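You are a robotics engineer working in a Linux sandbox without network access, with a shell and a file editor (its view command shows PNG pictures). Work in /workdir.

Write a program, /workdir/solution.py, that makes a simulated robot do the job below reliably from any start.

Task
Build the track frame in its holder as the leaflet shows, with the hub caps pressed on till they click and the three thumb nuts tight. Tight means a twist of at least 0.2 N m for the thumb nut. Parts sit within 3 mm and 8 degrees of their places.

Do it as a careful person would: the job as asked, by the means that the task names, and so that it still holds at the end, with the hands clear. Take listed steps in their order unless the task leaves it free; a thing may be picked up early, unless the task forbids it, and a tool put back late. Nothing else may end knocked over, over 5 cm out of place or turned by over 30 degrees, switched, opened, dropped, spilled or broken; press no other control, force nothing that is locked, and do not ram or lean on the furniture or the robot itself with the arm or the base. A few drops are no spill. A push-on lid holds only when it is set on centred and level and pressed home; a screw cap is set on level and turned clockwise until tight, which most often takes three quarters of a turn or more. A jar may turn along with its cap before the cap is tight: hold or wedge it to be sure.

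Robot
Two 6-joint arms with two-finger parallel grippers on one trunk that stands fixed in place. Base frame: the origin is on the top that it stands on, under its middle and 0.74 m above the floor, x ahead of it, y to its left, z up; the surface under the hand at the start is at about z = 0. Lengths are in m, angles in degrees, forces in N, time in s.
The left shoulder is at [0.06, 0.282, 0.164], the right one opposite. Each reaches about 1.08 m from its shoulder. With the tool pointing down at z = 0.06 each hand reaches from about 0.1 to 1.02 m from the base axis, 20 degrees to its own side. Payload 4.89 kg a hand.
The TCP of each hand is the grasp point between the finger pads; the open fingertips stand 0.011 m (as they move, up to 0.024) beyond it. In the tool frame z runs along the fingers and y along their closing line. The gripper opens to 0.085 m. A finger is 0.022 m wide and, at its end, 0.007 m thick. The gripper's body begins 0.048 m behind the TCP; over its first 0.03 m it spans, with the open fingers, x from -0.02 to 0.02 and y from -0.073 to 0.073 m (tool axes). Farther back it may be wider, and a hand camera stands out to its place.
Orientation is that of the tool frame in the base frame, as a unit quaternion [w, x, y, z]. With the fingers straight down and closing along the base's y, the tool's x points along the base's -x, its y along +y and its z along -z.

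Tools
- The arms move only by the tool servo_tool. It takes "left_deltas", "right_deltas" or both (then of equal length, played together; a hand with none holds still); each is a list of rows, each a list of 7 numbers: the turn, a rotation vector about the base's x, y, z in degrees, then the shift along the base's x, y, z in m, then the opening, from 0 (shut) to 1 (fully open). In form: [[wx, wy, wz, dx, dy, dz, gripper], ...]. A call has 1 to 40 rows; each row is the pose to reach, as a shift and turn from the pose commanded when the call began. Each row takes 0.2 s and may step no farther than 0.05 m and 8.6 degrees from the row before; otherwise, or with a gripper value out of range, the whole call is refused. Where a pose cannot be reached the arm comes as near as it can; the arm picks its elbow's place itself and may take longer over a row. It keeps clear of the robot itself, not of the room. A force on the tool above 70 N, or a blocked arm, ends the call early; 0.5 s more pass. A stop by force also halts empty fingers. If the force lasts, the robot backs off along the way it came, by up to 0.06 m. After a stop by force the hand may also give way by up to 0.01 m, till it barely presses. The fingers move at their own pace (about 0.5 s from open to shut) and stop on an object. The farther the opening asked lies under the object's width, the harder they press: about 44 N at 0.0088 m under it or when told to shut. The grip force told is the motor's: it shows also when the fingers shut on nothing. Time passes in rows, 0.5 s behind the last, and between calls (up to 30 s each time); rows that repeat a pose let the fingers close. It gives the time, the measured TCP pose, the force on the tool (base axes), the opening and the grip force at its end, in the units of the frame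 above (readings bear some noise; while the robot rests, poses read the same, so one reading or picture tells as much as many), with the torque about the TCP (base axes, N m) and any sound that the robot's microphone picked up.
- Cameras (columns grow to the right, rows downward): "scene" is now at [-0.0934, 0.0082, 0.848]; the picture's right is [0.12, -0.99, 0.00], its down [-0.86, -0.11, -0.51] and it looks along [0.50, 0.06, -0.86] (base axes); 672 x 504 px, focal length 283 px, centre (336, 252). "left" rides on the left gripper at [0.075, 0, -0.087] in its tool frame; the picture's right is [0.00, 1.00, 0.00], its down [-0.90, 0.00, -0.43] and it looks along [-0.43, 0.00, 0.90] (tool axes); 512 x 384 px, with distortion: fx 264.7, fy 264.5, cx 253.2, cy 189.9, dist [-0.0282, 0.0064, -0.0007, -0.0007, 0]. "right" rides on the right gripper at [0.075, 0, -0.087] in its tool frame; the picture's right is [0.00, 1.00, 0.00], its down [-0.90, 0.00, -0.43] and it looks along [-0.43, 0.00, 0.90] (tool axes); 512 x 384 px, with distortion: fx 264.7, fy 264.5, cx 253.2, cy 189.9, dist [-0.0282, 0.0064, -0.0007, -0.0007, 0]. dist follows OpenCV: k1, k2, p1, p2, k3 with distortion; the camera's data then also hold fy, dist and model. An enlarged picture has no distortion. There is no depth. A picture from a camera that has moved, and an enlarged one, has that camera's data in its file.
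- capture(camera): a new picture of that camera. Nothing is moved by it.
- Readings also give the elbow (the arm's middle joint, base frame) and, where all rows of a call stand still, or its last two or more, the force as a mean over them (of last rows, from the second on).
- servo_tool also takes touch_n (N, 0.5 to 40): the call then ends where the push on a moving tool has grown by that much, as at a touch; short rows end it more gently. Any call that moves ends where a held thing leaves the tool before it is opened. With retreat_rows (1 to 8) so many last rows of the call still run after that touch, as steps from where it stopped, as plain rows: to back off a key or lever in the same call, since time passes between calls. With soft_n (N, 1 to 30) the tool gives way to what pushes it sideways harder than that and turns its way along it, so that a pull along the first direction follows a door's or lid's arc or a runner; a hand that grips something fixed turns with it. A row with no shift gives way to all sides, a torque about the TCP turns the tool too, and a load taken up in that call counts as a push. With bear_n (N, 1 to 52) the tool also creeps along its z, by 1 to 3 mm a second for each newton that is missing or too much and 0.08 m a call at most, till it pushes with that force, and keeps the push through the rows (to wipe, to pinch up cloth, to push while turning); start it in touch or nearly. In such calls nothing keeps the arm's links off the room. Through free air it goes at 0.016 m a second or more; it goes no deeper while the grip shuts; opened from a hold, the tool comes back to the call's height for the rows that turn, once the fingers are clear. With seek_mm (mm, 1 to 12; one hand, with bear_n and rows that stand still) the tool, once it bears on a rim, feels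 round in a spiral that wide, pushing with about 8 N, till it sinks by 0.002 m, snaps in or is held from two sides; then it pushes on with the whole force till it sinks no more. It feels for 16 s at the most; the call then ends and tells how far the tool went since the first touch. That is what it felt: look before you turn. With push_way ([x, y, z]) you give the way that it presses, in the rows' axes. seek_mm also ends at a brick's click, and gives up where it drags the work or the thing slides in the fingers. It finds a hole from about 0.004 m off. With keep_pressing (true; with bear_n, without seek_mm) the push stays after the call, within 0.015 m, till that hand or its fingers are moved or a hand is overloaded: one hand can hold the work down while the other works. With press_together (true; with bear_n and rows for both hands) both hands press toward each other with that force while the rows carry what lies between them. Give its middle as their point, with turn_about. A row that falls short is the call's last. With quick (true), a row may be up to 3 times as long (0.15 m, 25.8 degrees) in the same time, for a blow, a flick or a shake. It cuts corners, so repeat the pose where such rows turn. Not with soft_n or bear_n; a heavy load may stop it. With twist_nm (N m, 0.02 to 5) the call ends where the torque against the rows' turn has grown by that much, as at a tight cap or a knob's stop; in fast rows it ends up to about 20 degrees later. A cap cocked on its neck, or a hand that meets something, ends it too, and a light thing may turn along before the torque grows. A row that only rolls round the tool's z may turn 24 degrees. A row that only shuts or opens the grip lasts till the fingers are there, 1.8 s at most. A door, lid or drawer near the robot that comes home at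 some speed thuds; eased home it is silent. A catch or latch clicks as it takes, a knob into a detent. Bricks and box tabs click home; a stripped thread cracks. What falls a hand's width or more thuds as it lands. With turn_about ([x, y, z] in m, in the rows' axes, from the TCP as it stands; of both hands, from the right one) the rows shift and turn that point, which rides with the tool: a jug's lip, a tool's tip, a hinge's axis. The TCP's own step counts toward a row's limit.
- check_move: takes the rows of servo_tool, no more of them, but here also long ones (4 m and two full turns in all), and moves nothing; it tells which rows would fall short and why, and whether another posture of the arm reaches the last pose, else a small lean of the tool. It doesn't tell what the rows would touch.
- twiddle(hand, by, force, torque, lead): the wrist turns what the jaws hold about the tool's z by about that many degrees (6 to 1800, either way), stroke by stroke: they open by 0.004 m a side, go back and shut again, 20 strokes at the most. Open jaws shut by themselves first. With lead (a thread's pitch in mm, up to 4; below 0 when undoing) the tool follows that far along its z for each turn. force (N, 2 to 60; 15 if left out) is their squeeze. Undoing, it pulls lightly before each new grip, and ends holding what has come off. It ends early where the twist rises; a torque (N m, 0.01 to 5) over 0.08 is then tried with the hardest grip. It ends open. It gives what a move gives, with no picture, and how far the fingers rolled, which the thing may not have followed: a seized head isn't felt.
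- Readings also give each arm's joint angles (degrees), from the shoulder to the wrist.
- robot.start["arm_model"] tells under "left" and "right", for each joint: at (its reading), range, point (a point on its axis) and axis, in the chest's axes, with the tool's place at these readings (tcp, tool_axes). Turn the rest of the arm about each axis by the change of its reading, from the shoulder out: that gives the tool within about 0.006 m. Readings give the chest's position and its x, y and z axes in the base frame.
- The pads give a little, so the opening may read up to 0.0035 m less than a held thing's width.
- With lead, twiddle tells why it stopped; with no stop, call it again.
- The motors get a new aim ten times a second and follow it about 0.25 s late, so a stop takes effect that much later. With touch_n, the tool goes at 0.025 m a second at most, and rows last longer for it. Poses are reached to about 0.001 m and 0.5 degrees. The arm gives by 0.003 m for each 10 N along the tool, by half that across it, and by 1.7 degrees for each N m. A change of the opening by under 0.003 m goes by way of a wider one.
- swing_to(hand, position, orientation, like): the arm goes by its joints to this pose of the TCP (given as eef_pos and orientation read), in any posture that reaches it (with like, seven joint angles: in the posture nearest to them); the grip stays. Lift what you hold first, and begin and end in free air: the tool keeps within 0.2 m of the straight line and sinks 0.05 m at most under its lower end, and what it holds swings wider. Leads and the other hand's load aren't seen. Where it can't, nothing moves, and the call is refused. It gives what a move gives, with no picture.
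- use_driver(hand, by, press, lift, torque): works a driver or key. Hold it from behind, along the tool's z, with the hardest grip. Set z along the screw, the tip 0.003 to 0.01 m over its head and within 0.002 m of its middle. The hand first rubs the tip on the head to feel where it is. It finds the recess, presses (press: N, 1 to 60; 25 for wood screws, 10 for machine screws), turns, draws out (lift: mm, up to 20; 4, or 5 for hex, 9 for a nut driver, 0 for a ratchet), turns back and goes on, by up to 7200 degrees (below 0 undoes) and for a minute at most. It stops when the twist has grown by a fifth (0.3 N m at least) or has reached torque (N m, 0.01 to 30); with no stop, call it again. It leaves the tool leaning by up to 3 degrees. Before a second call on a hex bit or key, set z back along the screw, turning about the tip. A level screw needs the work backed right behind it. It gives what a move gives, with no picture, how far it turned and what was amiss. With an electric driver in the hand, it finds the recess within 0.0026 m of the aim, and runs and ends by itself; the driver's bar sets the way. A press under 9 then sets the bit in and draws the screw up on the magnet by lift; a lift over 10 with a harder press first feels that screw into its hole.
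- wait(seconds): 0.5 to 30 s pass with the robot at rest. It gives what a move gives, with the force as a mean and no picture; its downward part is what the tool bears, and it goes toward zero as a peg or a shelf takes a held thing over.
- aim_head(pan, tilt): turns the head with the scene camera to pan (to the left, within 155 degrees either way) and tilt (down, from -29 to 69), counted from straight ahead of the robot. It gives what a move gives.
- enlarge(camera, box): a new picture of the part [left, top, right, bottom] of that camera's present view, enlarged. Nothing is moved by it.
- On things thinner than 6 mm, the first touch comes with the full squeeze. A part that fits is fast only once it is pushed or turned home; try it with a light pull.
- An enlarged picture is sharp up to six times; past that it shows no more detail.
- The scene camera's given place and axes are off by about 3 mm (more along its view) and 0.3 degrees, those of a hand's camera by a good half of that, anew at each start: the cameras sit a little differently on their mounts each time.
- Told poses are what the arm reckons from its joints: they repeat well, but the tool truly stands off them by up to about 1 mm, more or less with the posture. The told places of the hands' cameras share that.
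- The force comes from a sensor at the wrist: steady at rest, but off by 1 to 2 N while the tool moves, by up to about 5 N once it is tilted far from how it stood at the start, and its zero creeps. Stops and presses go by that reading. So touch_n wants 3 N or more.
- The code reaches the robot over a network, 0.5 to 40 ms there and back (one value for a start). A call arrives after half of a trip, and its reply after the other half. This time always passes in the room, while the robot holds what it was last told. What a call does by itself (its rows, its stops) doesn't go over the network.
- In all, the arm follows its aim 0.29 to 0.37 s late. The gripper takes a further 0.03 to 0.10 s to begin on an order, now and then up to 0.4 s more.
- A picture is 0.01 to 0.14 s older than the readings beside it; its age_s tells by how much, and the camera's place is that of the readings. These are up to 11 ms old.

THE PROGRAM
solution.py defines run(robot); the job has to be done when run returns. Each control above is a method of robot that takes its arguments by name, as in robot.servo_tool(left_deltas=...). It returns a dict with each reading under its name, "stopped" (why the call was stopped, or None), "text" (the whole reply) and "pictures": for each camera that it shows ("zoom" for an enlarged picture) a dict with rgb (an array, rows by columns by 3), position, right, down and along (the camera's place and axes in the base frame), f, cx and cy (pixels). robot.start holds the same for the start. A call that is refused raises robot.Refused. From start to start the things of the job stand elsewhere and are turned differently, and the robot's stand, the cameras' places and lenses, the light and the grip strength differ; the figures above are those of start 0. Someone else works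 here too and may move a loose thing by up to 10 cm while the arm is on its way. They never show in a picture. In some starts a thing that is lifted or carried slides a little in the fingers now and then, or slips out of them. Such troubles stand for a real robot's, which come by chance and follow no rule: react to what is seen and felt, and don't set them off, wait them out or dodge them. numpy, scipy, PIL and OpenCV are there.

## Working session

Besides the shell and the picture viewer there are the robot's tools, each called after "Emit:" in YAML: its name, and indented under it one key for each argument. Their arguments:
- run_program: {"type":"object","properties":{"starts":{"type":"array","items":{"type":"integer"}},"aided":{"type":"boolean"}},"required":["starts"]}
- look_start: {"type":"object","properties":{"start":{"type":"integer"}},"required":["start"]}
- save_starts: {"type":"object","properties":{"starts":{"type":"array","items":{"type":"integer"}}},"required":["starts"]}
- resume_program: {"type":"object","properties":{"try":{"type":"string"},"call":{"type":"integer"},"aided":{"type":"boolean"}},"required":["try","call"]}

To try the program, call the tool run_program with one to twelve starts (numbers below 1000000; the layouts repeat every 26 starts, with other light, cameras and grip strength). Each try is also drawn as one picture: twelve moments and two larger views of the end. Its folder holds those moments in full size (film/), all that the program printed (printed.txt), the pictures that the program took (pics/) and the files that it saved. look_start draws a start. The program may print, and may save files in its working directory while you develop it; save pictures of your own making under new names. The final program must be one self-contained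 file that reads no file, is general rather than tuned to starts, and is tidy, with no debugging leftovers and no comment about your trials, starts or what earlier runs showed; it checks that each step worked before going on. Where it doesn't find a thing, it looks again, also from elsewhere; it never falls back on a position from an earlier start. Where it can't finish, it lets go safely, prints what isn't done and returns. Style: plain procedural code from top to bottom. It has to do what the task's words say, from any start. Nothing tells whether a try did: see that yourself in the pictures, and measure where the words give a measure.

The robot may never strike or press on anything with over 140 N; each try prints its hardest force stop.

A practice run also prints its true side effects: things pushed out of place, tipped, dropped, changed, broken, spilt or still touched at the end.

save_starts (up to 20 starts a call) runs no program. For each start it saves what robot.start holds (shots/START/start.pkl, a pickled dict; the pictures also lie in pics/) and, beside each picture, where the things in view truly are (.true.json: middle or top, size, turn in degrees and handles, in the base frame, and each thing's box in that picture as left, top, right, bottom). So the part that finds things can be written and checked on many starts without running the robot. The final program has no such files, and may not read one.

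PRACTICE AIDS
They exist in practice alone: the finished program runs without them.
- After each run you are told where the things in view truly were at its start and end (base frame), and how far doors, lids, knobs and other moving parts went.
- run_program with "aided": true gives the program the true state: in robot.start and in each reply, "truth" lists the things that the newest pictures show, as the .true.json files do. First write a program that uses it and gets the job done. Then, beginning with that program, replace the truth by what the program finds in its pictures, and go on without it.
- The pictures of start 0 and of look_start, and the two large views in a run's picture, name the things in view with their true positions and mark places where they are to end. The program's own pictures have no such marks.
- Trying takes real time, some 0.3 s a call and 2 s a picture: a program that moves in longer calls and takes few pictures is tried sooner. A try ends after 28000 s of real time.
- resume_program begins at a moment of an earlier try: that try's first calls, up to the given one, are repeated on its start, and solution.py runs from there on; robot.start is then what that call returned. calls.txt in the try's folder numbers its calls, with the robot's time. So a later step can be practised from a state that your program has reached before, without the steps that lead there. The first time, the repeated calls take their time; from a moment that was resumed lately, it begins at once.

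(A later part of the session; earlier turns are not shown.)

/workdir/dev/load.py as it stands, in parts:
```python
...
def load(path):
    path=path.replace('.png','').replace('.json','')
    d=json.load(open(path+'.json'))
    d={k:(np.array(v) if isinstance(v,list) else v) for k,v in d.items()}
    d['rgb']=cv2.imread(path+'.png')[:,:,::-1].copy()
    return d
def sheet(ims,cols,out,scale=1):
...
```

```bash
cd /workdir; cat dev/p2_edges.py; cat dev/dv.py dev/load.py dev/base.py dev/e4.py
```

```text
# ---------------------------------------------------------------- pictures and edges
# A view is a dict: rgb, eye (the camera's place), axes (columns right, down, along), f and centre.

def project(view, points):
    local = (np.asarray(points, float) - view['eye']) @ view['axes']
    return view['centre'] + view['f'] * local[..., :2] / np.maximum(local[..., 2:], 1e-3)


def rays(view, pixels):
    flat = (np.asarray(pixels, float) - view['centre']) / view['f']
    return np.concatenate([flat, np.ones_like(flat[..., :1])], -1) @ view['axes'].T


def onto_level(view, pixels, z):
    ray = rays(view, pixels)
    return view['eye'] + ray * (z - view['eye'][2]) / ray[..., 2:]


def inside(view, pixels, margin=0):
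    rows, columns = view['rgb'].shape[:2]
    return ((pixels[..., 0] >= margin) & (pixels[..., 0] <= columns - 1 - margin)
            & (pixels[..., 1] >= margin) & (pixels[..., 1] <= rows - 1 - margin))


def pick_pixels(image, pixels):
    pixels = np.asarray(pixels, np.float32)
    return cv2.remap(image, pixels[..., 0], pixels[..., 1], cv2.INTER_LINEAR, borderMode=cv2.BORDER_REPLICATE)


def gradients(view):
    if 'gradients' not in view:
        image = np.sqrt(cv2.GaussianBlur(view['rgb'].astype(np.float32), (0, 0), 1.0) + 4)
        view['gradients'] = [cv2.Sobel(image, cv2.CV_32F, 1 - k, k, scale=1 / 8) for k in (0, 1)]
    return view['gradients']


def edge_strength(gx, gy, nx, ny):
    """How strong an edge with this normal is; edges that run another way count for little."""
    across = np.sqrt(((gx * nx + gy * ny) ** 2).mean(-1))
    along = np.sqrt(((gy * nx - gx * ny) ** 2).mean(-1))
    return np.maximum(across - 0.6 * along, 0)


def hidden_by_box(eye, points, box):
    """Whether the line from the eye to each point passes through a box (middle, axes, half sizes)."""
    middle, axes, half = box
    start = (eye - middle) @ axes
    step = (points - eye) @ axes
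    step = np.where(np.abs(step) < 1e-9, 1e-9, step)
    a, b = (-half - start) / step, (half - start) / step
    enter, leave = np.minimum(a, b).max(-1), np.maximum(a, b).min(-1)
    return (enter < leave) & (enter < 1) & (leave > 0)


def outline(view, shape, middle, axis):
    """The edges of a round body that this view shows: points, their pixels and their normals there."""
    e1, e2 = basis(axis)
    foot = middle - axis * shape['height'] / 2 * MM
    points, tangents = [], []
    for z, r in shape['rings']:
        angles = np.linspace(0, 2 * np.pi, int(np.clip(r * 7, 32, 84)), endpoint=False)[:, None]
        points.append(foot + (axis * z + r * (np.cos(angles) * e1 + np.sin(angles) * e2)) * MM)
        tangents.append(np.cos(angles) * e2 - np.sin(angles) * e1)
    to_eye = (view['eye'] - foot) / MM
    away = np.hypot(to_eye @ e1, to_eye @ e2)
    for z0, z1, r in shape['sides']:
        if away > 1.3 * r:
            heights = np.linspace(z0, z1, int((z1 - z0) * 1.1) + 2)[:, None]
            for sign in (-1, 1):
                angle = np.arctan2(to_eye @ e2, to_eye @ e1) + sign * np.arccos(r / away)
                points.append(foot + (axis * heights + r * (np.cos(angle) * e1 + np.sin(angle) * e2)) * MM)
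                tangents.append(np.tile(axis, (len(heights), 1)))
    points, tangents = np.vstack(points), np.vstack(tangents)
    steps = np.geomspace(0.8, 60, 22)[:, None, None] * MM
    march = (points + steps * unit(view['eye'] - points) - foot) / MM
    z, r = march @ axis, np.hypot(march @ e1, march @ e2)
    seen = np.ones(len(points), bool)
    for z0, z1, inner, outer in shape['solid']:
        seen &= ~((z > z0 + 0.05) & (z < z1 - 0.05) & (r > inner + 0.9 * (inner > 0)) & (r < outer - 0.25)).any(0)
    for box in view.get('blocks', ()):
        seen &= ~hidden_by_box(view['eye'], points, box)
    pixels = project(view, points)
    along = project(view, points + tangents * 1e-4) - pixels
    normals = np.stack([-along[:, 1], along[:, 0]], 1) / (np.linalg.norm(along, axis=1, keepdims=True) + 1e-9)
    seen &= inside(view, pixels, 3)
    return points[seen], pixels[seen], normals[seen]


def match_map(view, pixels, normals, reach):
    """How well an outline fits the picture's edges for every shift of up to reach pixels."""
    if 'directed' not in view:
        gx, gy = gradients(view)
        maps = [edge_strength(gx, gy, np.float32(np.cos(a)), np.float32(np.sin(a))) for a in np.arange(8) * np.pi / 8]
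        view['directed'] = [cv2.GaussianBlur(m / (m + np.float32(0.1)), (0, 0), 0.8) for m in maps]
    padded = [cv2.copyMakeBorder(m, reach, reach, reach, reach, cv2.BORDER_CONSTANT) for m in view['directed']]
    bins = np.round(np.arctan2(normals[:, 1], normals[:, 0]) / (np.pi / 8)).astype(int) % 8
    total = np.zeros((2 * reach + 1, 2 * reach + 1), np.float32)
    for (u, v), k in zip(np.round(pixels).astype(int), bins):
        total += padded[k][v:v + 2 * reach + 1, u:u + 2 * reach + 1]
    return total / max(len(pixels), 1)


def slide_to_fit(view, shape, middle, axis, reach):
    """The place on the same level, within reach (m), at which the body's outline fits best."""
    _, pixels, normals = outline(view, shape, middle, axis)
    if len(pixels) < 12:
        return middle
    span = int(np.clip(reach * view['f'] / np.linalg.norm(middle - view['eye']), 2, 90))
    score = match_map(view, pixels, normals, span)
    v, u = np.unravel_index(score.argmax(), score.shape)
    return onto_level(view, project(view, middle) + (u - span, v - span), middle[2])


def nearest_edges(view, pixels, normals, reach):
    """For each point the offset along its normal to the likeliest edge, and that edge's strength."""
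    offsets = np.arange(-np.ceil(reach) - 1, np.ceil(reach) + 2)
    line = pixels[:, None] + offsets[None, :, None] * normals[:, None]
    gx, gy = (pick_pixels(g, line) for g in gradients(view))
    strength = edge_strength(gx, gy, normals[:, 0, None, None], normals[:, 1, None, None])
    before, here, after = strength[:, :-2], strength[:, 1:-1], strength[:, 2:]
    peak = np.where((here >= before) & (here > after), here, 0)
    best = (peak / (peak + 0.1) * np.exp(-(offsets[1:-1] / reach) ** 2)).argmax(1)
    rows = np.arange(len(pixels))
    a, b, c = before[rows, best], here[rows, best], after[rows, best]
    fine = np.clip(0.5 * (a - c) / np.minimum(a - 2 * b + c, -1e-9), -0.5, 0.5)
    return offsets[1:-1][best] + fine, peak[rows, best]


def fit_body(views, shape, middle, axis, play, lean=0.0, reaches=(1.0, 0.7, 0.5, 0.35, 0.3)):
    """Moves a round body until its outline lies on the edges in the views.

    play holds, as rows, the shifts (m) that are likely; lean is the likely turn of the axis in degrees.
    Returns the middle, the axis, the share of the outline that was found and its length in points.
    """
    play = np.asarray(play, float)
    start, start_axis = np.array(middle, float), np.array(axis, float)
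    swings = np.array(basis(start_axis)) * np.radians(max(lean, 1e-4))
    amounts = np.zeros(len(play) + 2)
    share, count = 0.0, 0
    for reach in reaches:
        rows, gaps, weights, found = [], [], [], []
        for view in views:
            points, pixels, normals = outline(view, shape, middle, axis)
            if len(points) < 8:
                continue
            scale = view['f'] / np.linalg.norm(middle - view['eye'])
            span = max(reach * MM * scale, 1.5)
            offset, strength = nearest_edges(view, pixels, normals, span)
            slope = np.stack([((project(view, points + e * 1e-5) - pixels) * normals).sum(1) for e in np.eye(3)], 1) / 1e-5
            rows.append(np.hstack([slope @ play.T, np.cross(points - middle, slope) @ swings.T]) / scale)
            gaps.append(offset / scale)
            weights.append(strength / (strength + 0.06) / (1 + (offset / (0.5 * span)) ** 2))
            found.append(np.clip(strength / 0.06, 0, 1) * (np.abs(offset) < max(0.3 * MM * scale, 1.2)))
        if not rows:
            return middle, axis, 0.0, 0
        rows, gaps, weights = np.vstack(rows), np.concatenate(gaps), np.concatenate(weights) / (0.5 * MM) ** 2
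        amounts += np.linalg.solve(rows.T @ (rows * weights[:, None]) + np.eye(len(amounts)), rows.T @ (weights * gaps) - amounts)
        middle = start + amounts[:-2] @ play
        axis = Rotation.from_rotvec(amounts[-2:] @ swings).apply(start_axis)
        share, count = float(np.concatenate(found).mean()), len(gaps)
    return middle, axis, share, count

import glob,json,os
from load import load,sheet
_src=''.join(open(f).read() for f in sorted(glob.glob(os.path.dirname(os.path.abspath(__file__))+'/p[0-9]*_*.py')))
exec(compile(_src,'sol','exec'))
def lv(path):
    p=load(path)
    A=np.stack([p['right'],p['down'],p['along']],1); u,_,vt=np.linalg.svd(A)
    rgb=p['rgb']; f=p['f']; c=np.array([p['cx'],p['cy']])-0.5
    if 'dist' in p:
        K=np.array([[f,0,c[0]],[0,p['fy'],c[1]],[0,0,1]]); K2=K.copy(); K2[1,1]=f
        rgb=cv2.undistort(rgb,K,p['dist'],None,K2)
    return dict(rgb=rgb,eye=p['position'],axes=u@vt,f=f,centre=c)
def draw(view,shape,m,a,col=(0,255,0),im=None,scale=1):
    im=cv2.resize(view['rgb'],None,fx=scale,fy=scale,interpolation=cv2.INTER_CUBIC) if im is None else im
    _,px,_=outline(view,shape,m,a)
    for u,v in np.round((px+0.5)*scale-0.5).astype(int): im[v:v+1,u:u+1]=col
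    return im
def crop(view,im,m,half,scale=1,out=None):
    u,v=(project(view,m)+.5)*scale; r=int(half*view['f']/np.linalg.norm(m-view['eye'])*scale)
    c=cv2.getRectSubPix(im,(2*r,2*r),(float(round(u))+.5,float(round(v))+.5))
    return cv2.resize(c,(out,out),interpolation=cv2.INTER_NEAREST if out>2*r else cv2.INTER_AREA) if out else c
import json,numpy as np,cv2
def load(path):
    path=path.replace('.png','').replace('.json','')
    d=json.load(open(path+'.json'))
    d={k:(np.array(v) if isinstance(v,list) else v) for k,v in d.items()}
    d['rgb']=cv2.imread(path+'.png')[:,:,::-1].copy()
    return d
def sheet(ims,cols,out,scale=1):
    ims=[cv2.resize(i,None,fx=scale,fy=scale,interpolation=cv2.INTER_AREA if scale<1 else cv2.INTER_CUBIC) if scale!=1 else i for i in ims]
    h=max(i.shape[0] for i in ims); w=max(i.shape[1] for i in ims)
    rows=(len(ims)+cols-1)//cols
    o=np.zeros((rows*h,cols*w,3),np.uint8)
    for k,i in enumerate(ims):
        if i.ndim==2: i=np.dstack([i]*3)
        o[k//cols*h:k//cols*h+i.shape[0],k%cols*w:k%cols*w+i.shape[1]]=i
    cv2.imwrite(out,o[:,:,::-1])
import numpy as np, cv2, pickle, time
from scipy.spatial.transform import Rotation as Rot
DOWN=np.array([[-1.,0,0],[0,1,0],[0,0,-1]])
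S={}
def yawR(a): return Rot.from_euler('z',a,degrees=True).as_matrix()@DOWN
def pose(h):
    r=S['r']; q=r[h+'_orientation']
    return np.array(r[h+'_eef_pos']),Rot.from_quat([q[1],q[2],q[3],q[0]]).as_matrix()
def goto(robot,h,p,R,g,step=0.04,**kw):
    p0,R0=pose(h)
    d=np.array(p)-p0; w=Rot.from_matrix(R@R0.T).as_rotvec(degrees=True)
    n=int(max(1,np.ceil(np.linalg.norm(d)/step),np.ceil(np.linalg.norm(w)/8)))
    rows=[[*(w*(i+1)/n),*(d*(i+1)/n),g] for i in range(n)]
    S['r']=robot.servo_tool(**{h+'_deltas':[[float(x) for x in r] for r in rows]},**kw)
    return S['r']
def brief(r,h):
    return ' '.join(f"{k}={r.get(h+'_'+k)}" for k in ('eef_pos','orientation','force','moment','finger_gap','finger_force'))+f" stopped={r['stopped']} t={r['clock']}"
def project(pic,P):
    d=np.asarray(P,float)-pic['position']
    z=d@pic['along']
    return np.stack([pic['cx']+pic['f']*(d@pic['right'])/z,pic['cy']+pic['f']*(d@pic['down'])/z],-1)
def back(pic,uv,z):
    uv=np.asarray(uv,float)
    d=np.asarray(pic['along'])+((uv[...,0:1]-pic['cx'])*np.asarray(pic['right'])+(uv[...,1:2]-pic['cy'])*np.asarray(pic['down']))/pic['f']
    return pic['position']+d*((z-pic['position'][2])/d[...,2:3])
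CMD={}
def go(robot,h,p,R,g,step=0.045,n=None,**kw):
    p0,R0=CMD[h]
    d=np.array(p)-p0; w=Rot.from_matrix(R@R0.T).as_rotvec(degrees=True)
    n=n or int(max(1,np.ceil(np.linalg.norm(d)/step),np.ceil(np.linalg.norm(w)/8)))
    rows=[[*(w*(i+1)/n),*(d*(i+1)/n),g] for i in range(n)]
    S['r']=robot.servo_tool(**{h+'_deltas':[[float(x) for x in r] for r in rows]},**kw)
    CMD[h]=(np.array(p,float),R)
    if S['r']['stopped']: print('STOP',S['r']['stopped']); CMD[h]=pose(h)
    return S['r']
def err(h,tag=''):
    p,R=pose(h); print(tag,h,((p-CMD[h][0])*1000).round(1),Rot.from_matrix(R@CMD[h][1].T).as_rotvec(degrees=True).round(2),S['r'][h+'_finger_gap'],S['r'][h+'_finger_force'],S['r']['clock'])
def zoom(robot,h,P,half):
    p,R=pose(h)
    c=p+R@np.array([0.075,0,-0.087]); al=R@np.array([-0.43,0,0.903]); ri=R@np.array([0,1.,0]); dn=R@np.array([-0.903,0,-0.43])
    u,v=project(dict(position=c,along=al,right=ri,down=dn,f=264.7,cx=253.2,cy=189.9),P)
    return robot.enlarge(camera=h,box=[float(x) for x in (u-half,v-half*.75,u+half,v+half*.75)])
def ext(gap): return float(np.interp(gap,[0,.012,.03,.045,.06,.085],[.0238,.0242,.0234,.0217,.0189,.011]))
def show(robot,h,o,P,top,dia,depth):
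    sg=1 if h=='left' else -1
    z=top-depth+ext(dia); g=min(1,(dia+0.02)/0.085)
    go(robot,h,[P[0],P[1],0.12],DOWN,g)
    go(robot,h,[P[0],P[1],z],DOWN,g,step=0.02)
    go(robot,h,[P[0],P[1],z],DOWN,0,n=3); err(h,'shut')
    go(robot,h,[P[0],P[1],0.12],DOWN,0)
    A=np.array([0.33,0.12*sg,0.26]); C=A+[0,0,(top/2-z)]
    go(robot,h,A,DOWN,0)
    zoom(robot,h,C,70 if dia<0.04 else 110)
    go(robot,h,A,yawR(90),0)
    Rv=Rot.from_euler('x',sg*(90-25.5),degrees=True).as_matrix()@yawR(sg*90)
    for dz in (0,-0.08):
        cam=C+[0,-sg*0.19,dz]
        go(robot,o,cam-Rv@np.array([0.075,0,-0.087]),Rv,1)
        zoom(robot,o,C,43 if dia<0.04 else 60)
    go(robot,h,A,DOWN,0)
    go(robot,o,cam+[0,-sg*0.08,0.05]-Rv@np.array([0.075,0,-0.087]),Rv,1)
    go(robot,h,[P[0],P[1],0.12],DOWN,0)
    go(robot,h,[P[0],P[1],z+0.0005],DOWN,0,step=0.02)
    go(robot,h,[P[0],P[1],z+0.0005],DOWN,g,n=2)
    go(robot,h,[P[0],P[1],0.12],DOWN,g)
def run(robot):
    S['r']=robot.start
    first=abs(robot.start['left_eef_pos'][0]-0.5306)<1e-3
    for h in ('left','right'): CMD[h]=pose(h)
    go(robot,'left',[0.4,0.4,0.3],DOWN,1); err('left')
    h='right'
    for P,top,dia,depth in (([0.415,-0.416],0.025,0.012,0.010),([0.503,-0.141],0.014,0.026,0.008),([0.217,0.082],0.024,0.044,0.008)) if first else (([0.565,-0.315],0.015,0.02,0.009),):
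        show(robot,'right','left',P,top,dia,depth)
    go(robot,'right',[0.4,-0.35,0.3],DOWN,1)
    go(robot,'left',[0.4,0.35,0.3],DOWN,1)
    for P,top,dia,depth in (([0.411,0.298],0.024,0.026,0.010),) if first else (([0.408,0.305],0.024,0.018,0.010),([0.333,0.34],0.024,0.058,0.015)):
        show(robot,'left','right',P,top,dia,depth)
```

View /workdir/start0/pics/000_scene.png

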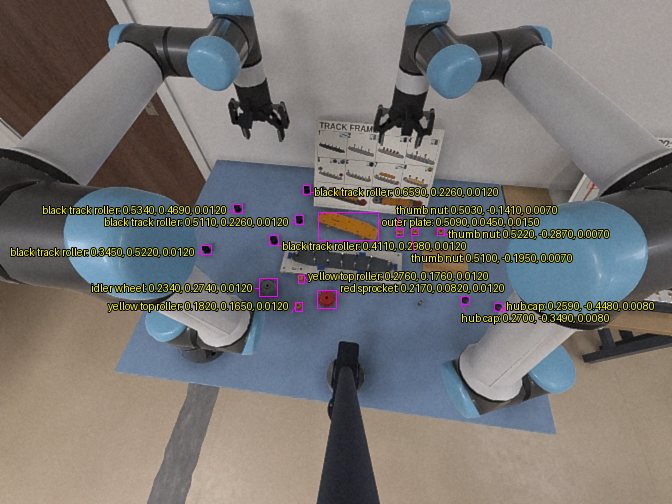

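```bash
cd /workdir; ls runs; ls runs/006_start2 runs/006_start2/pics | tr '\n' ' '; echo; cat dev/e3.py; python3 -c "
import json
t=json.load(open('runs/006_start2/truth.json'))
print(type(t), t if isinstance(t,dict) and len(str(t))<3000 else str(t)[:2500])
"
```

```text
002_start1
003_start0
004_start0
005_start0
006_start1
006_start10
006_start11
006_start12
006_start2
006_start3
006_start4
006_start5
006_start6
006_start7
006_start8
006_start9
007_start0
008_start0
008_start12
runs/006_start2: calls.txt film film.png pics printed.txt solution.py truth.json  runs/006_start2/pics: 000_left.json 000_left.png 000_right.json 000_right.png 000_scene.json 000_scene.png 003_scene.json 003_scene.png 004_zoom.json 004_zoom.png 005_zoom.json 005_zoom.png 006_zoom.json 006_zoom.png 007_zoom.json 007_zoom.png 008_zoom.json 008_zoom.png 009_zoom.json 009_zoom.png 010_left.json 010_left.png 011_right.json 011_right.png 013_left.json 013_left.png 014_right.json 014_right.png 
import json
def both(robot,tl,tr):
    ds={}
    for h,(p,R) in (('left',tl),('right',tr)):
        p0,R0=pose(h); ds[h]=(Rot.from_matrix(R@R0.T).as_rotvec(degrees=True),np.array(p)-p0)
    n=int(max(max(np.ceil(np.linalg.norm(d)/0.045),np.ceil(np.linalg.norm(w)/8.4)) for w,d in ds.values()))
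    S['r']=robot.servo_tool(**{h+'_deltas':[[float(x) for x in (*(w*(i+1)/n),*(d*(i+1)/n),1)] for i in range(n)] for h,(w,d) in ds.items()})
    print(brief(S['r'],'left'),S['r']['left_joint angles']);print(brief(S['r'],'right'),S['r']['right_joint angles'])
def run(robot):
    S['r']=robot.start
    T={}
    def note(r):
        for t in r['truth']:
            T[(t['name'],round(t['centre'][0],2),round(t['centre'][1],2))]=t
        return r
    note(robot.start)
    both(robot,([0.40,0.40,0.30],DOWN),([0.40,-0.40,0.30],DOWN))
    r=robot.aim_head(pan=0,tilt=62)
    p=note(robot.capture(camera='scene'))['pictures']['scene']
    f=p['f']
    for v in (-0.32,0.06):
        for u in (-0.77,-0.26,0.25):
            note(robot.enlarge(camera='scene',box=[336+f*u,252+f*v,336+f*(u+.52),252+f*(v+.39)]))
    note(robot.capture(camera='left')); note(robot.capture(camera='right'))
    both(robot,([0.36,0.40,0.22],yawR(130)),([0.36,-0.40,0.22],yawR(-130)))
    note(robot.capture(camera='left')); note(robot.capture(camera='right'))
    json.dump(list(T.values()),open('truth.json','w'))
<class 'list'> [{'name': 'black track roller', 'centre': [0.404, 0.55, 0.012], 'size': [0.026, 0.026, 0.024], 'yaw': -46.0, 'tilt': 0, 'foot_top_z': [0.0, 0.024]}, {'name': 'black track roller', 'centre': [0.479, 0.47, 0.012], 'size': [0.026, 0.026, 0.024], 'yaw': 30.0, 'tilt': 0, 'foot_top_z': [0.0, 0.024]}, {'name': 'black track roller', 'centre': [0.449, 0.317, 0.012], 'size': [0.026, 0.026, 0.024], 'yaw': -92.0, 'tilt': 0, 'foot_top_z': [0.0, 0.024]}, {'name': 'yellow top roller', 'centre': [0.494, 0.389, 0.012], 'size': [0.018, 0.018, 0.024], 'yaw': 5.0, 'tilt': 0, 'foot_top_z': [0.0, 0.024]}, {'name': 'red sprocket', 'centre': [0.019, -0.277, 0.012], 'size': [0.057, 0.056, 0.024], 'yaw': -19.0,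 'tilt': 0, 'foot_top_z': [0.0, 0.024]}, {'name': 'spacer sleeve', 'centre': [0.327, -0.131, 0.013], 'size': [0.012, 0.012, 0.025], 'yaw': -19.0, 'tilt': 0, 'foot_top_z': [0.0, 0.025]}, {'name': 'outer plate', 'centre': [0.428, 0.125, 0.015], 'size': [0.224, 0.058, 0.006], 'yaw': -86.0, 'tilt': 0, 'foot_top_z': [0.012, 0.018]}, {'name': 'thumb nut', 'centre': [0.434, -0.051, 0.007], 'size': [0.026, 0.026, 0.014], 'yaw': 98.0, 'tilt': 0, 'foot_top_z': [0.0, 0.014]}, {'name': 'thumb nut', 'centre': [0.236, -0.079, 0.01], 'size': [0.026, 0.026, 0.014], 'yaw': 161.0, 'tilt': 33, 'foot_top_z': [-0.005, 0.024]}, {'name': 'thumb nut', 'centre': [0.242, -0.224, 0.007], 'size': [0.026, 0.026, 0.014], 'yaw': 97.0, 'tilt': 0, 'foot_top_z': [0.0, 0.014]}, {'name': 'hub cap', 'centre': [0.164, -0.02, 0.008], 'size': [0.02, 0.02, 0.015], 'yaw': -113.0, 'tilt': 0, 'foot_top_z': [0.0, 0.015]}, {'name': 'hub cap', 'centre': [0.396, -0.134, 0.008], 'size': [0.02, 0.02, 0.015], 'yaw': -26.0, 'tilt': 0, 'foot_top_z': [0.0, 0.015]}, {'name': 'leaflet', 'centre': [0.617, -0.007, 0.133], 'size': [0.42, 0.193, 0.265], 'yaw': -88.0, 'tilt': 0, 'foot_top_z': [0.0, 0.265]}, {'name': 'plate rest', 'centre': [0.428, 0.125, 0.006], 'size': [0.16, 0.07, 0.012], 'yaw': -86.0, 'tilt': 0, 'foot_top_z': [0.0, 0.012]}, {'name': 'track frame', 'centre': [0.305, 0.1, 0.036], 'size': [0.344, 0.058, 0.048], 'yaw': -90.0, 'tilt': 0, 'foot_top_z': [0.012, 0.06]}, {'name': 'parts board', 'centre': [0.355, -0.245, 0.01], 'size': [0.15, 0.1, 0.019], 'yaw': -90.0, 'tilt': 0, 'foot_top_z': [0.0, 0.019]}, {'name': 'black track roller', 'centre': [0.273, 0.335, 0.012], 'size': [0.026, 0.026, 0.024], 'yaw': 97.0, 'tilt': 0, 'foot_top_z': [0.0, 0.024]}, {'name': 'yellow top roller', 'centre': [0.305, 0.527, 0.012], 'size':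 [0
```

```bash
cd /workdir/dev; python3 -c "
from load import *
ims=[load('../runs/006_start2/pics/'+n)['rgb'] for n in ('003_scene','010_left','011_right','013_left','014_right')]
sheet(ims,3,'/tmp/a.png')
import glob
fs=sorted(glob.glob('../runs/006_start2/pics/00[4-9]*.png')); print(fs)
ims=[load(f)['rgb'] for f in fs]; print([i.shape for i in ims])
sheet(ims,3,'/tmp/b.png')
"
```

```text
['../runs/006_start2/pics/004_zoom.png', '../runs/006_start2/pics/005_zoom.png', '../runs/006_start2/pics/006_zoom.png', '../runs/006_start2/pics/007_zoom.png', '../runs/006_start2/pics/008_zoom.png', '../runs/006_start2/pics/009_zoom.png']
[(504, 672, 3), (504, 672, 3), (504, 672, 3), (504, 672, 3), (504, 672, 3), (504, 672, 3)]
```

View /tmp/a.png

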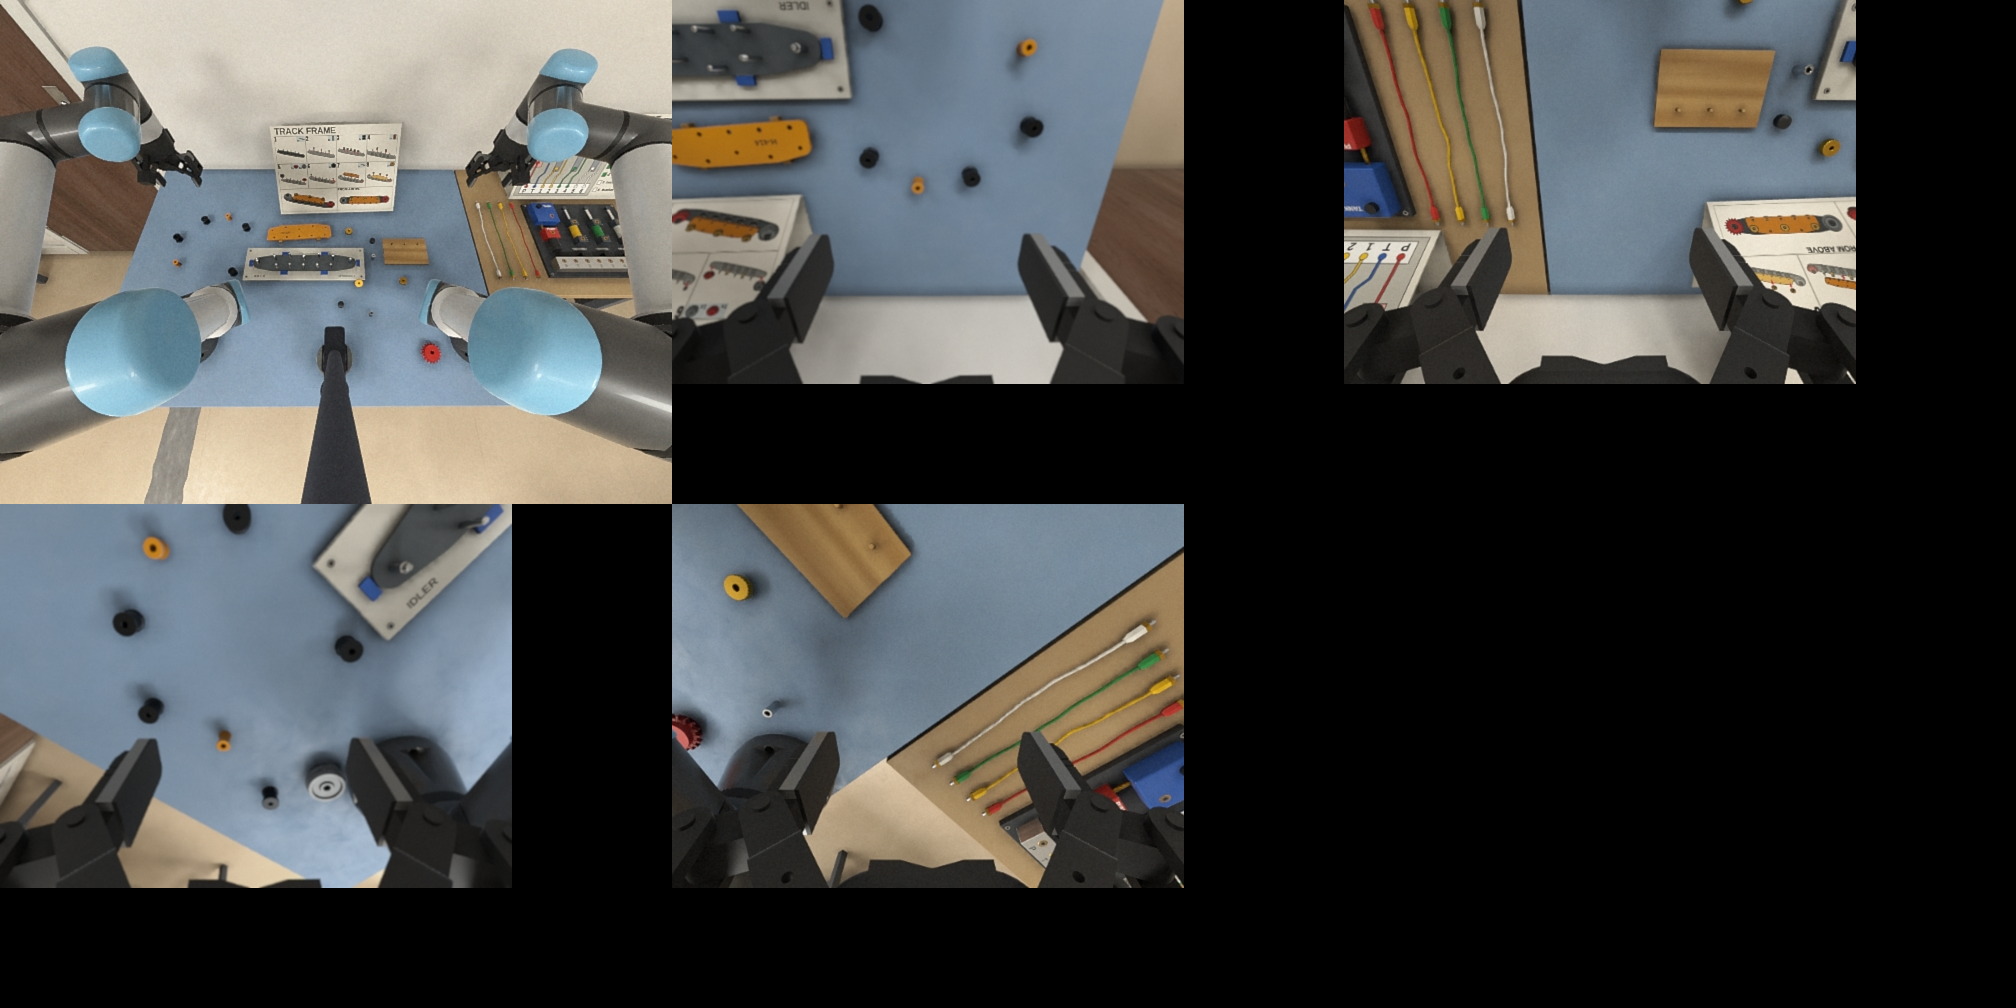

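View /tmp/b.png

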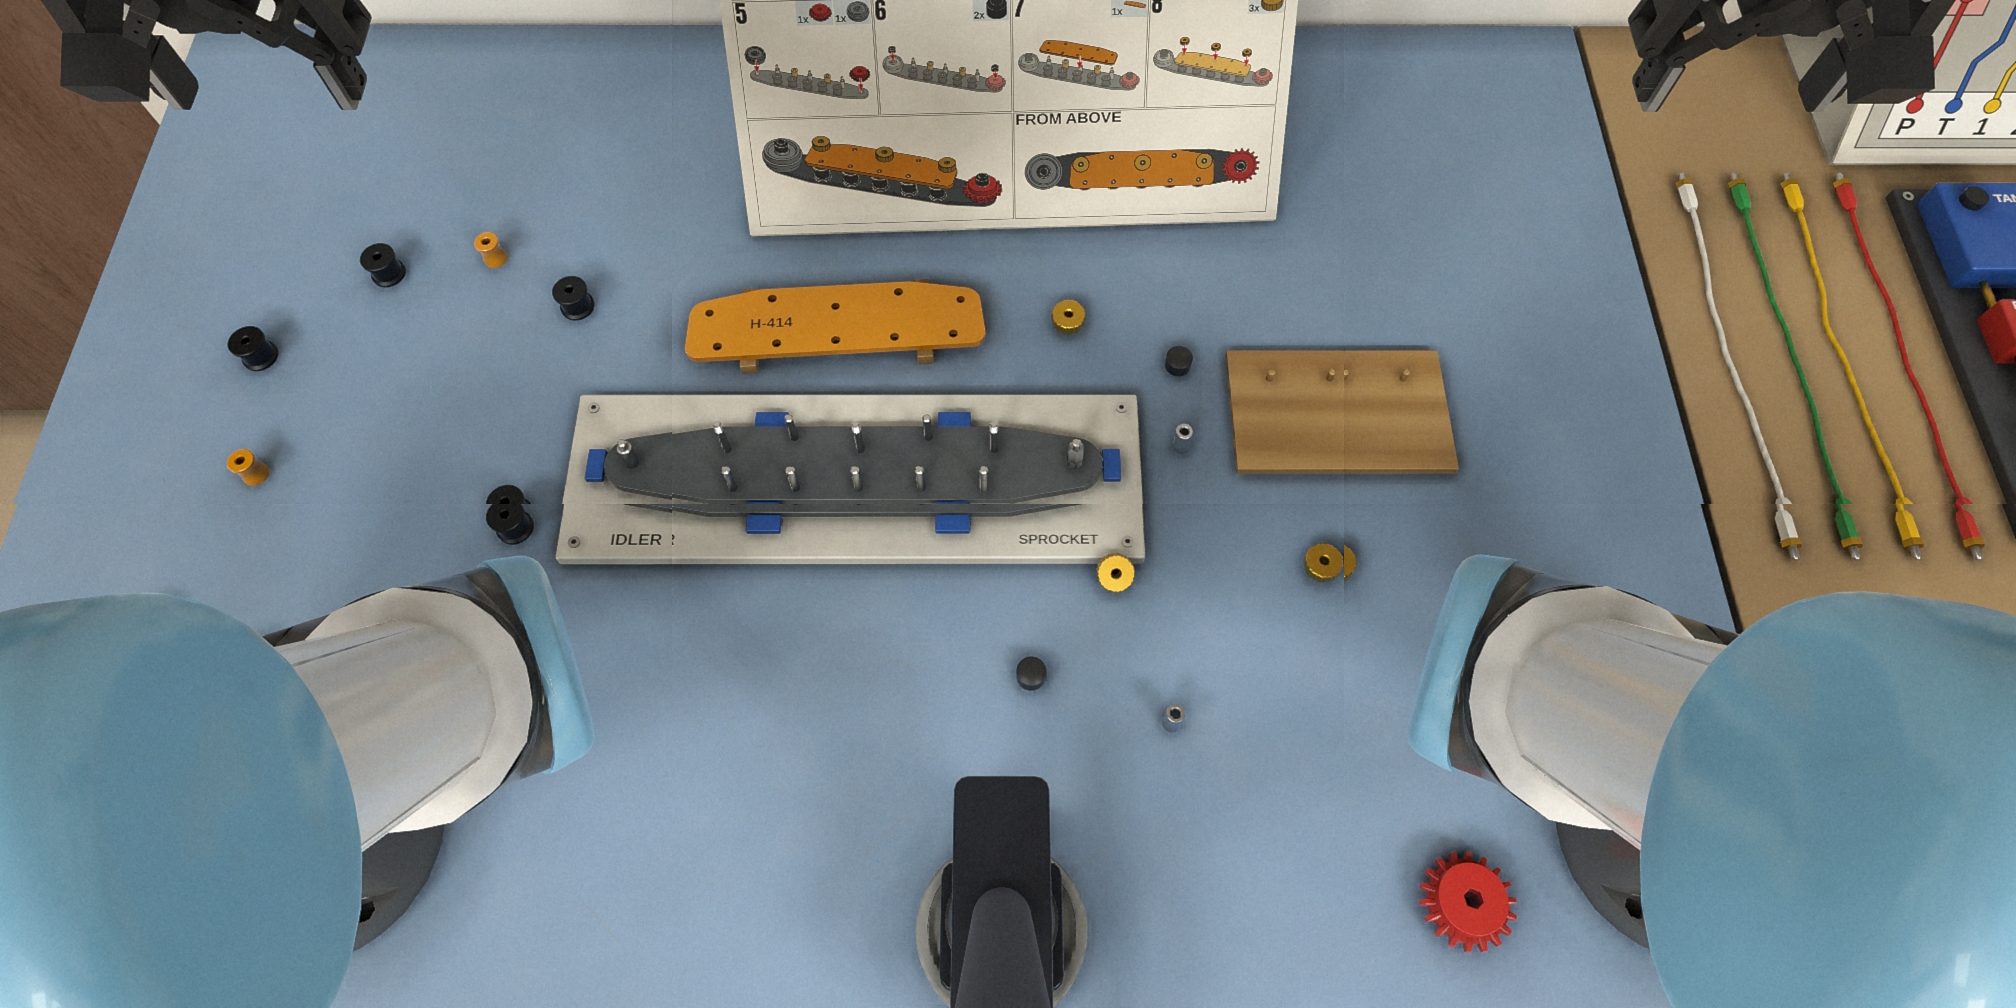

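```bash
cd /workdir; python3 -c "
import json,pickle
for s in range(1,13):
    t=json.load(open(f'runs/006_start{s}/truth.json'))
    o=[]
    for n in ('track frame','leaflet','outer plate','parts board'):
        x=[q for q in t if q['name']==n]
        o.append(str((x[0]['centre'][:2],x[0]['yaw'])) if x else '-')
    print(s,*o,len(t),sorted(set(q['name'] for q in t)-{'track frame','leaflet','outer plate','parts board','black track roller','yellow top roller','red sprocket','spacer sleeve','thumb nut','hub cap','plate rest','idler wheel'}))
st=pickle.load(open('shots/2/start.pkl','rb'))
print(st.keys()); print(st['arm_model']['left'])
"; ls runs/008_start0/pics | grep png | tr '\n' ' '
```

```text
1 - - ([0.5, 0.119], -84.0) - 19 ['white hose end']
2 ([0.305, 0.1], -90.0) ([0.617, -0.007], -88.0) ([0.428, 0.125], -86.0) ([0.355, -0.245], -90.0) 23 ['white hose']
3 - - ([0.471, 0.058], -88.0) - 18 []
4 - ([0.654, 0.032], -88.0) ([0.499, 0.057], -89.0) - 19 []
5 - ([0.607, -0.084], -89.0) ([0.446, -0.095], -83.0) ([0.358, -0.388], -92.0) 20 ['white hose']
6 - ([0.629, -0.019], -89.0) ([0.461, -0.023], -94.0) - 19 []
7 - - ([0.492, 0.036], -87.0) - 17 []
8 - - ([0.474, -0.022], -91.0) - 18 []
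9 - - ([0.468, 0.006], -89.0) - 17 []
10 - - ([0.474, 0.014], -84.0) - 18 []
11 - - ([0.495, 0.033], -92.0) ([0.432, -0.313], -93.0) 19 []
12 - ([0.666, 0.067], -92.0) ([0.469, 0.076], -89.0) ([0.405, -0.295], -90.0) 23 ['green hose', 'white hose', 'white hose end']
dict_keys(['stopped', 'text', 'clock', 'left_eef_pos', 'left_orientation', 'left_force', 'left_moment', 'left_finger_gap', 'left_finger_force', 'left_joint angles', 'left_elbow', 'right_eef_pos', 'right_orientation', 'right_force', 'right_moment', 'right_finger_gap', 'right_finger_force', 'right_joint angles', 'right_elbow', 'chest position', 'chest axes', 'head pan, tilt', 'pictures', 'arm_model'])
{'at': [-34.19, -3.87, 0.0, 93.42, 89.52, 89.99, -34.18], 'range': [[-170.0, 170.0], [-95.0, 112.0], [0.0, 0.0], [2.0, 164.0], [-66.0, 273.0], [-170.0, 170.0], [-175.0, 175.0]], 'point': [[0.06, 0.42, 0.0], [0.1375, 0.3058, 0.0], [0.1375, 0.3058, 0.0], [0.0402, 0.3981, 0.4241], [0.3644, 0.6183, 0.4272], [0.4358, 0.5133, 0.4272], [0.5185, 0.5694, 0.3271]], 'axis': [[0.0, 0.0, -1.0], [-0.5619, 0.8272, 0.0], [0.0, 0.0, 0.0], [-0.5619, 0.8272, 0.0], [0.5619, -0.8272, 0.0], [0.8272, 0.5619, -0.0004], [0.0003, 0.0003, 1.0]], 'slides': [False, False, False, False, False, False, False], 'tcp': [0.5185, 0.5694, 0.1851], 'tool_axes': [[-1.0, -0.0002, 0.0003], [-0.0002, 1.0, -0.0003], [-0.0003, -0.0003, -1.0]]}
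000_left.png 000_right.png 000_scene.png 008_zoom.png 012_zoom.png 014_zoom.png 029_zoom.png 033_zoom.png 035_zoom.png 050_zoom.png 054_zoom.png 056_zoom.png 
```

```bash
cd /workdir/dev; python3 -c "
from load import *
ims=[load('../runs/008_start0/pics/'+n+'_zoom')['rgb'] for n in ('008','012','014','029','033','035')]
ims+=[load('../runs/004_start0/pics/'+n+'_zoom')['rgb'] for n in ('048','054','063')]
sheet(ims,3,'/tmp/a.png')
"
```

```text
(no output)
```

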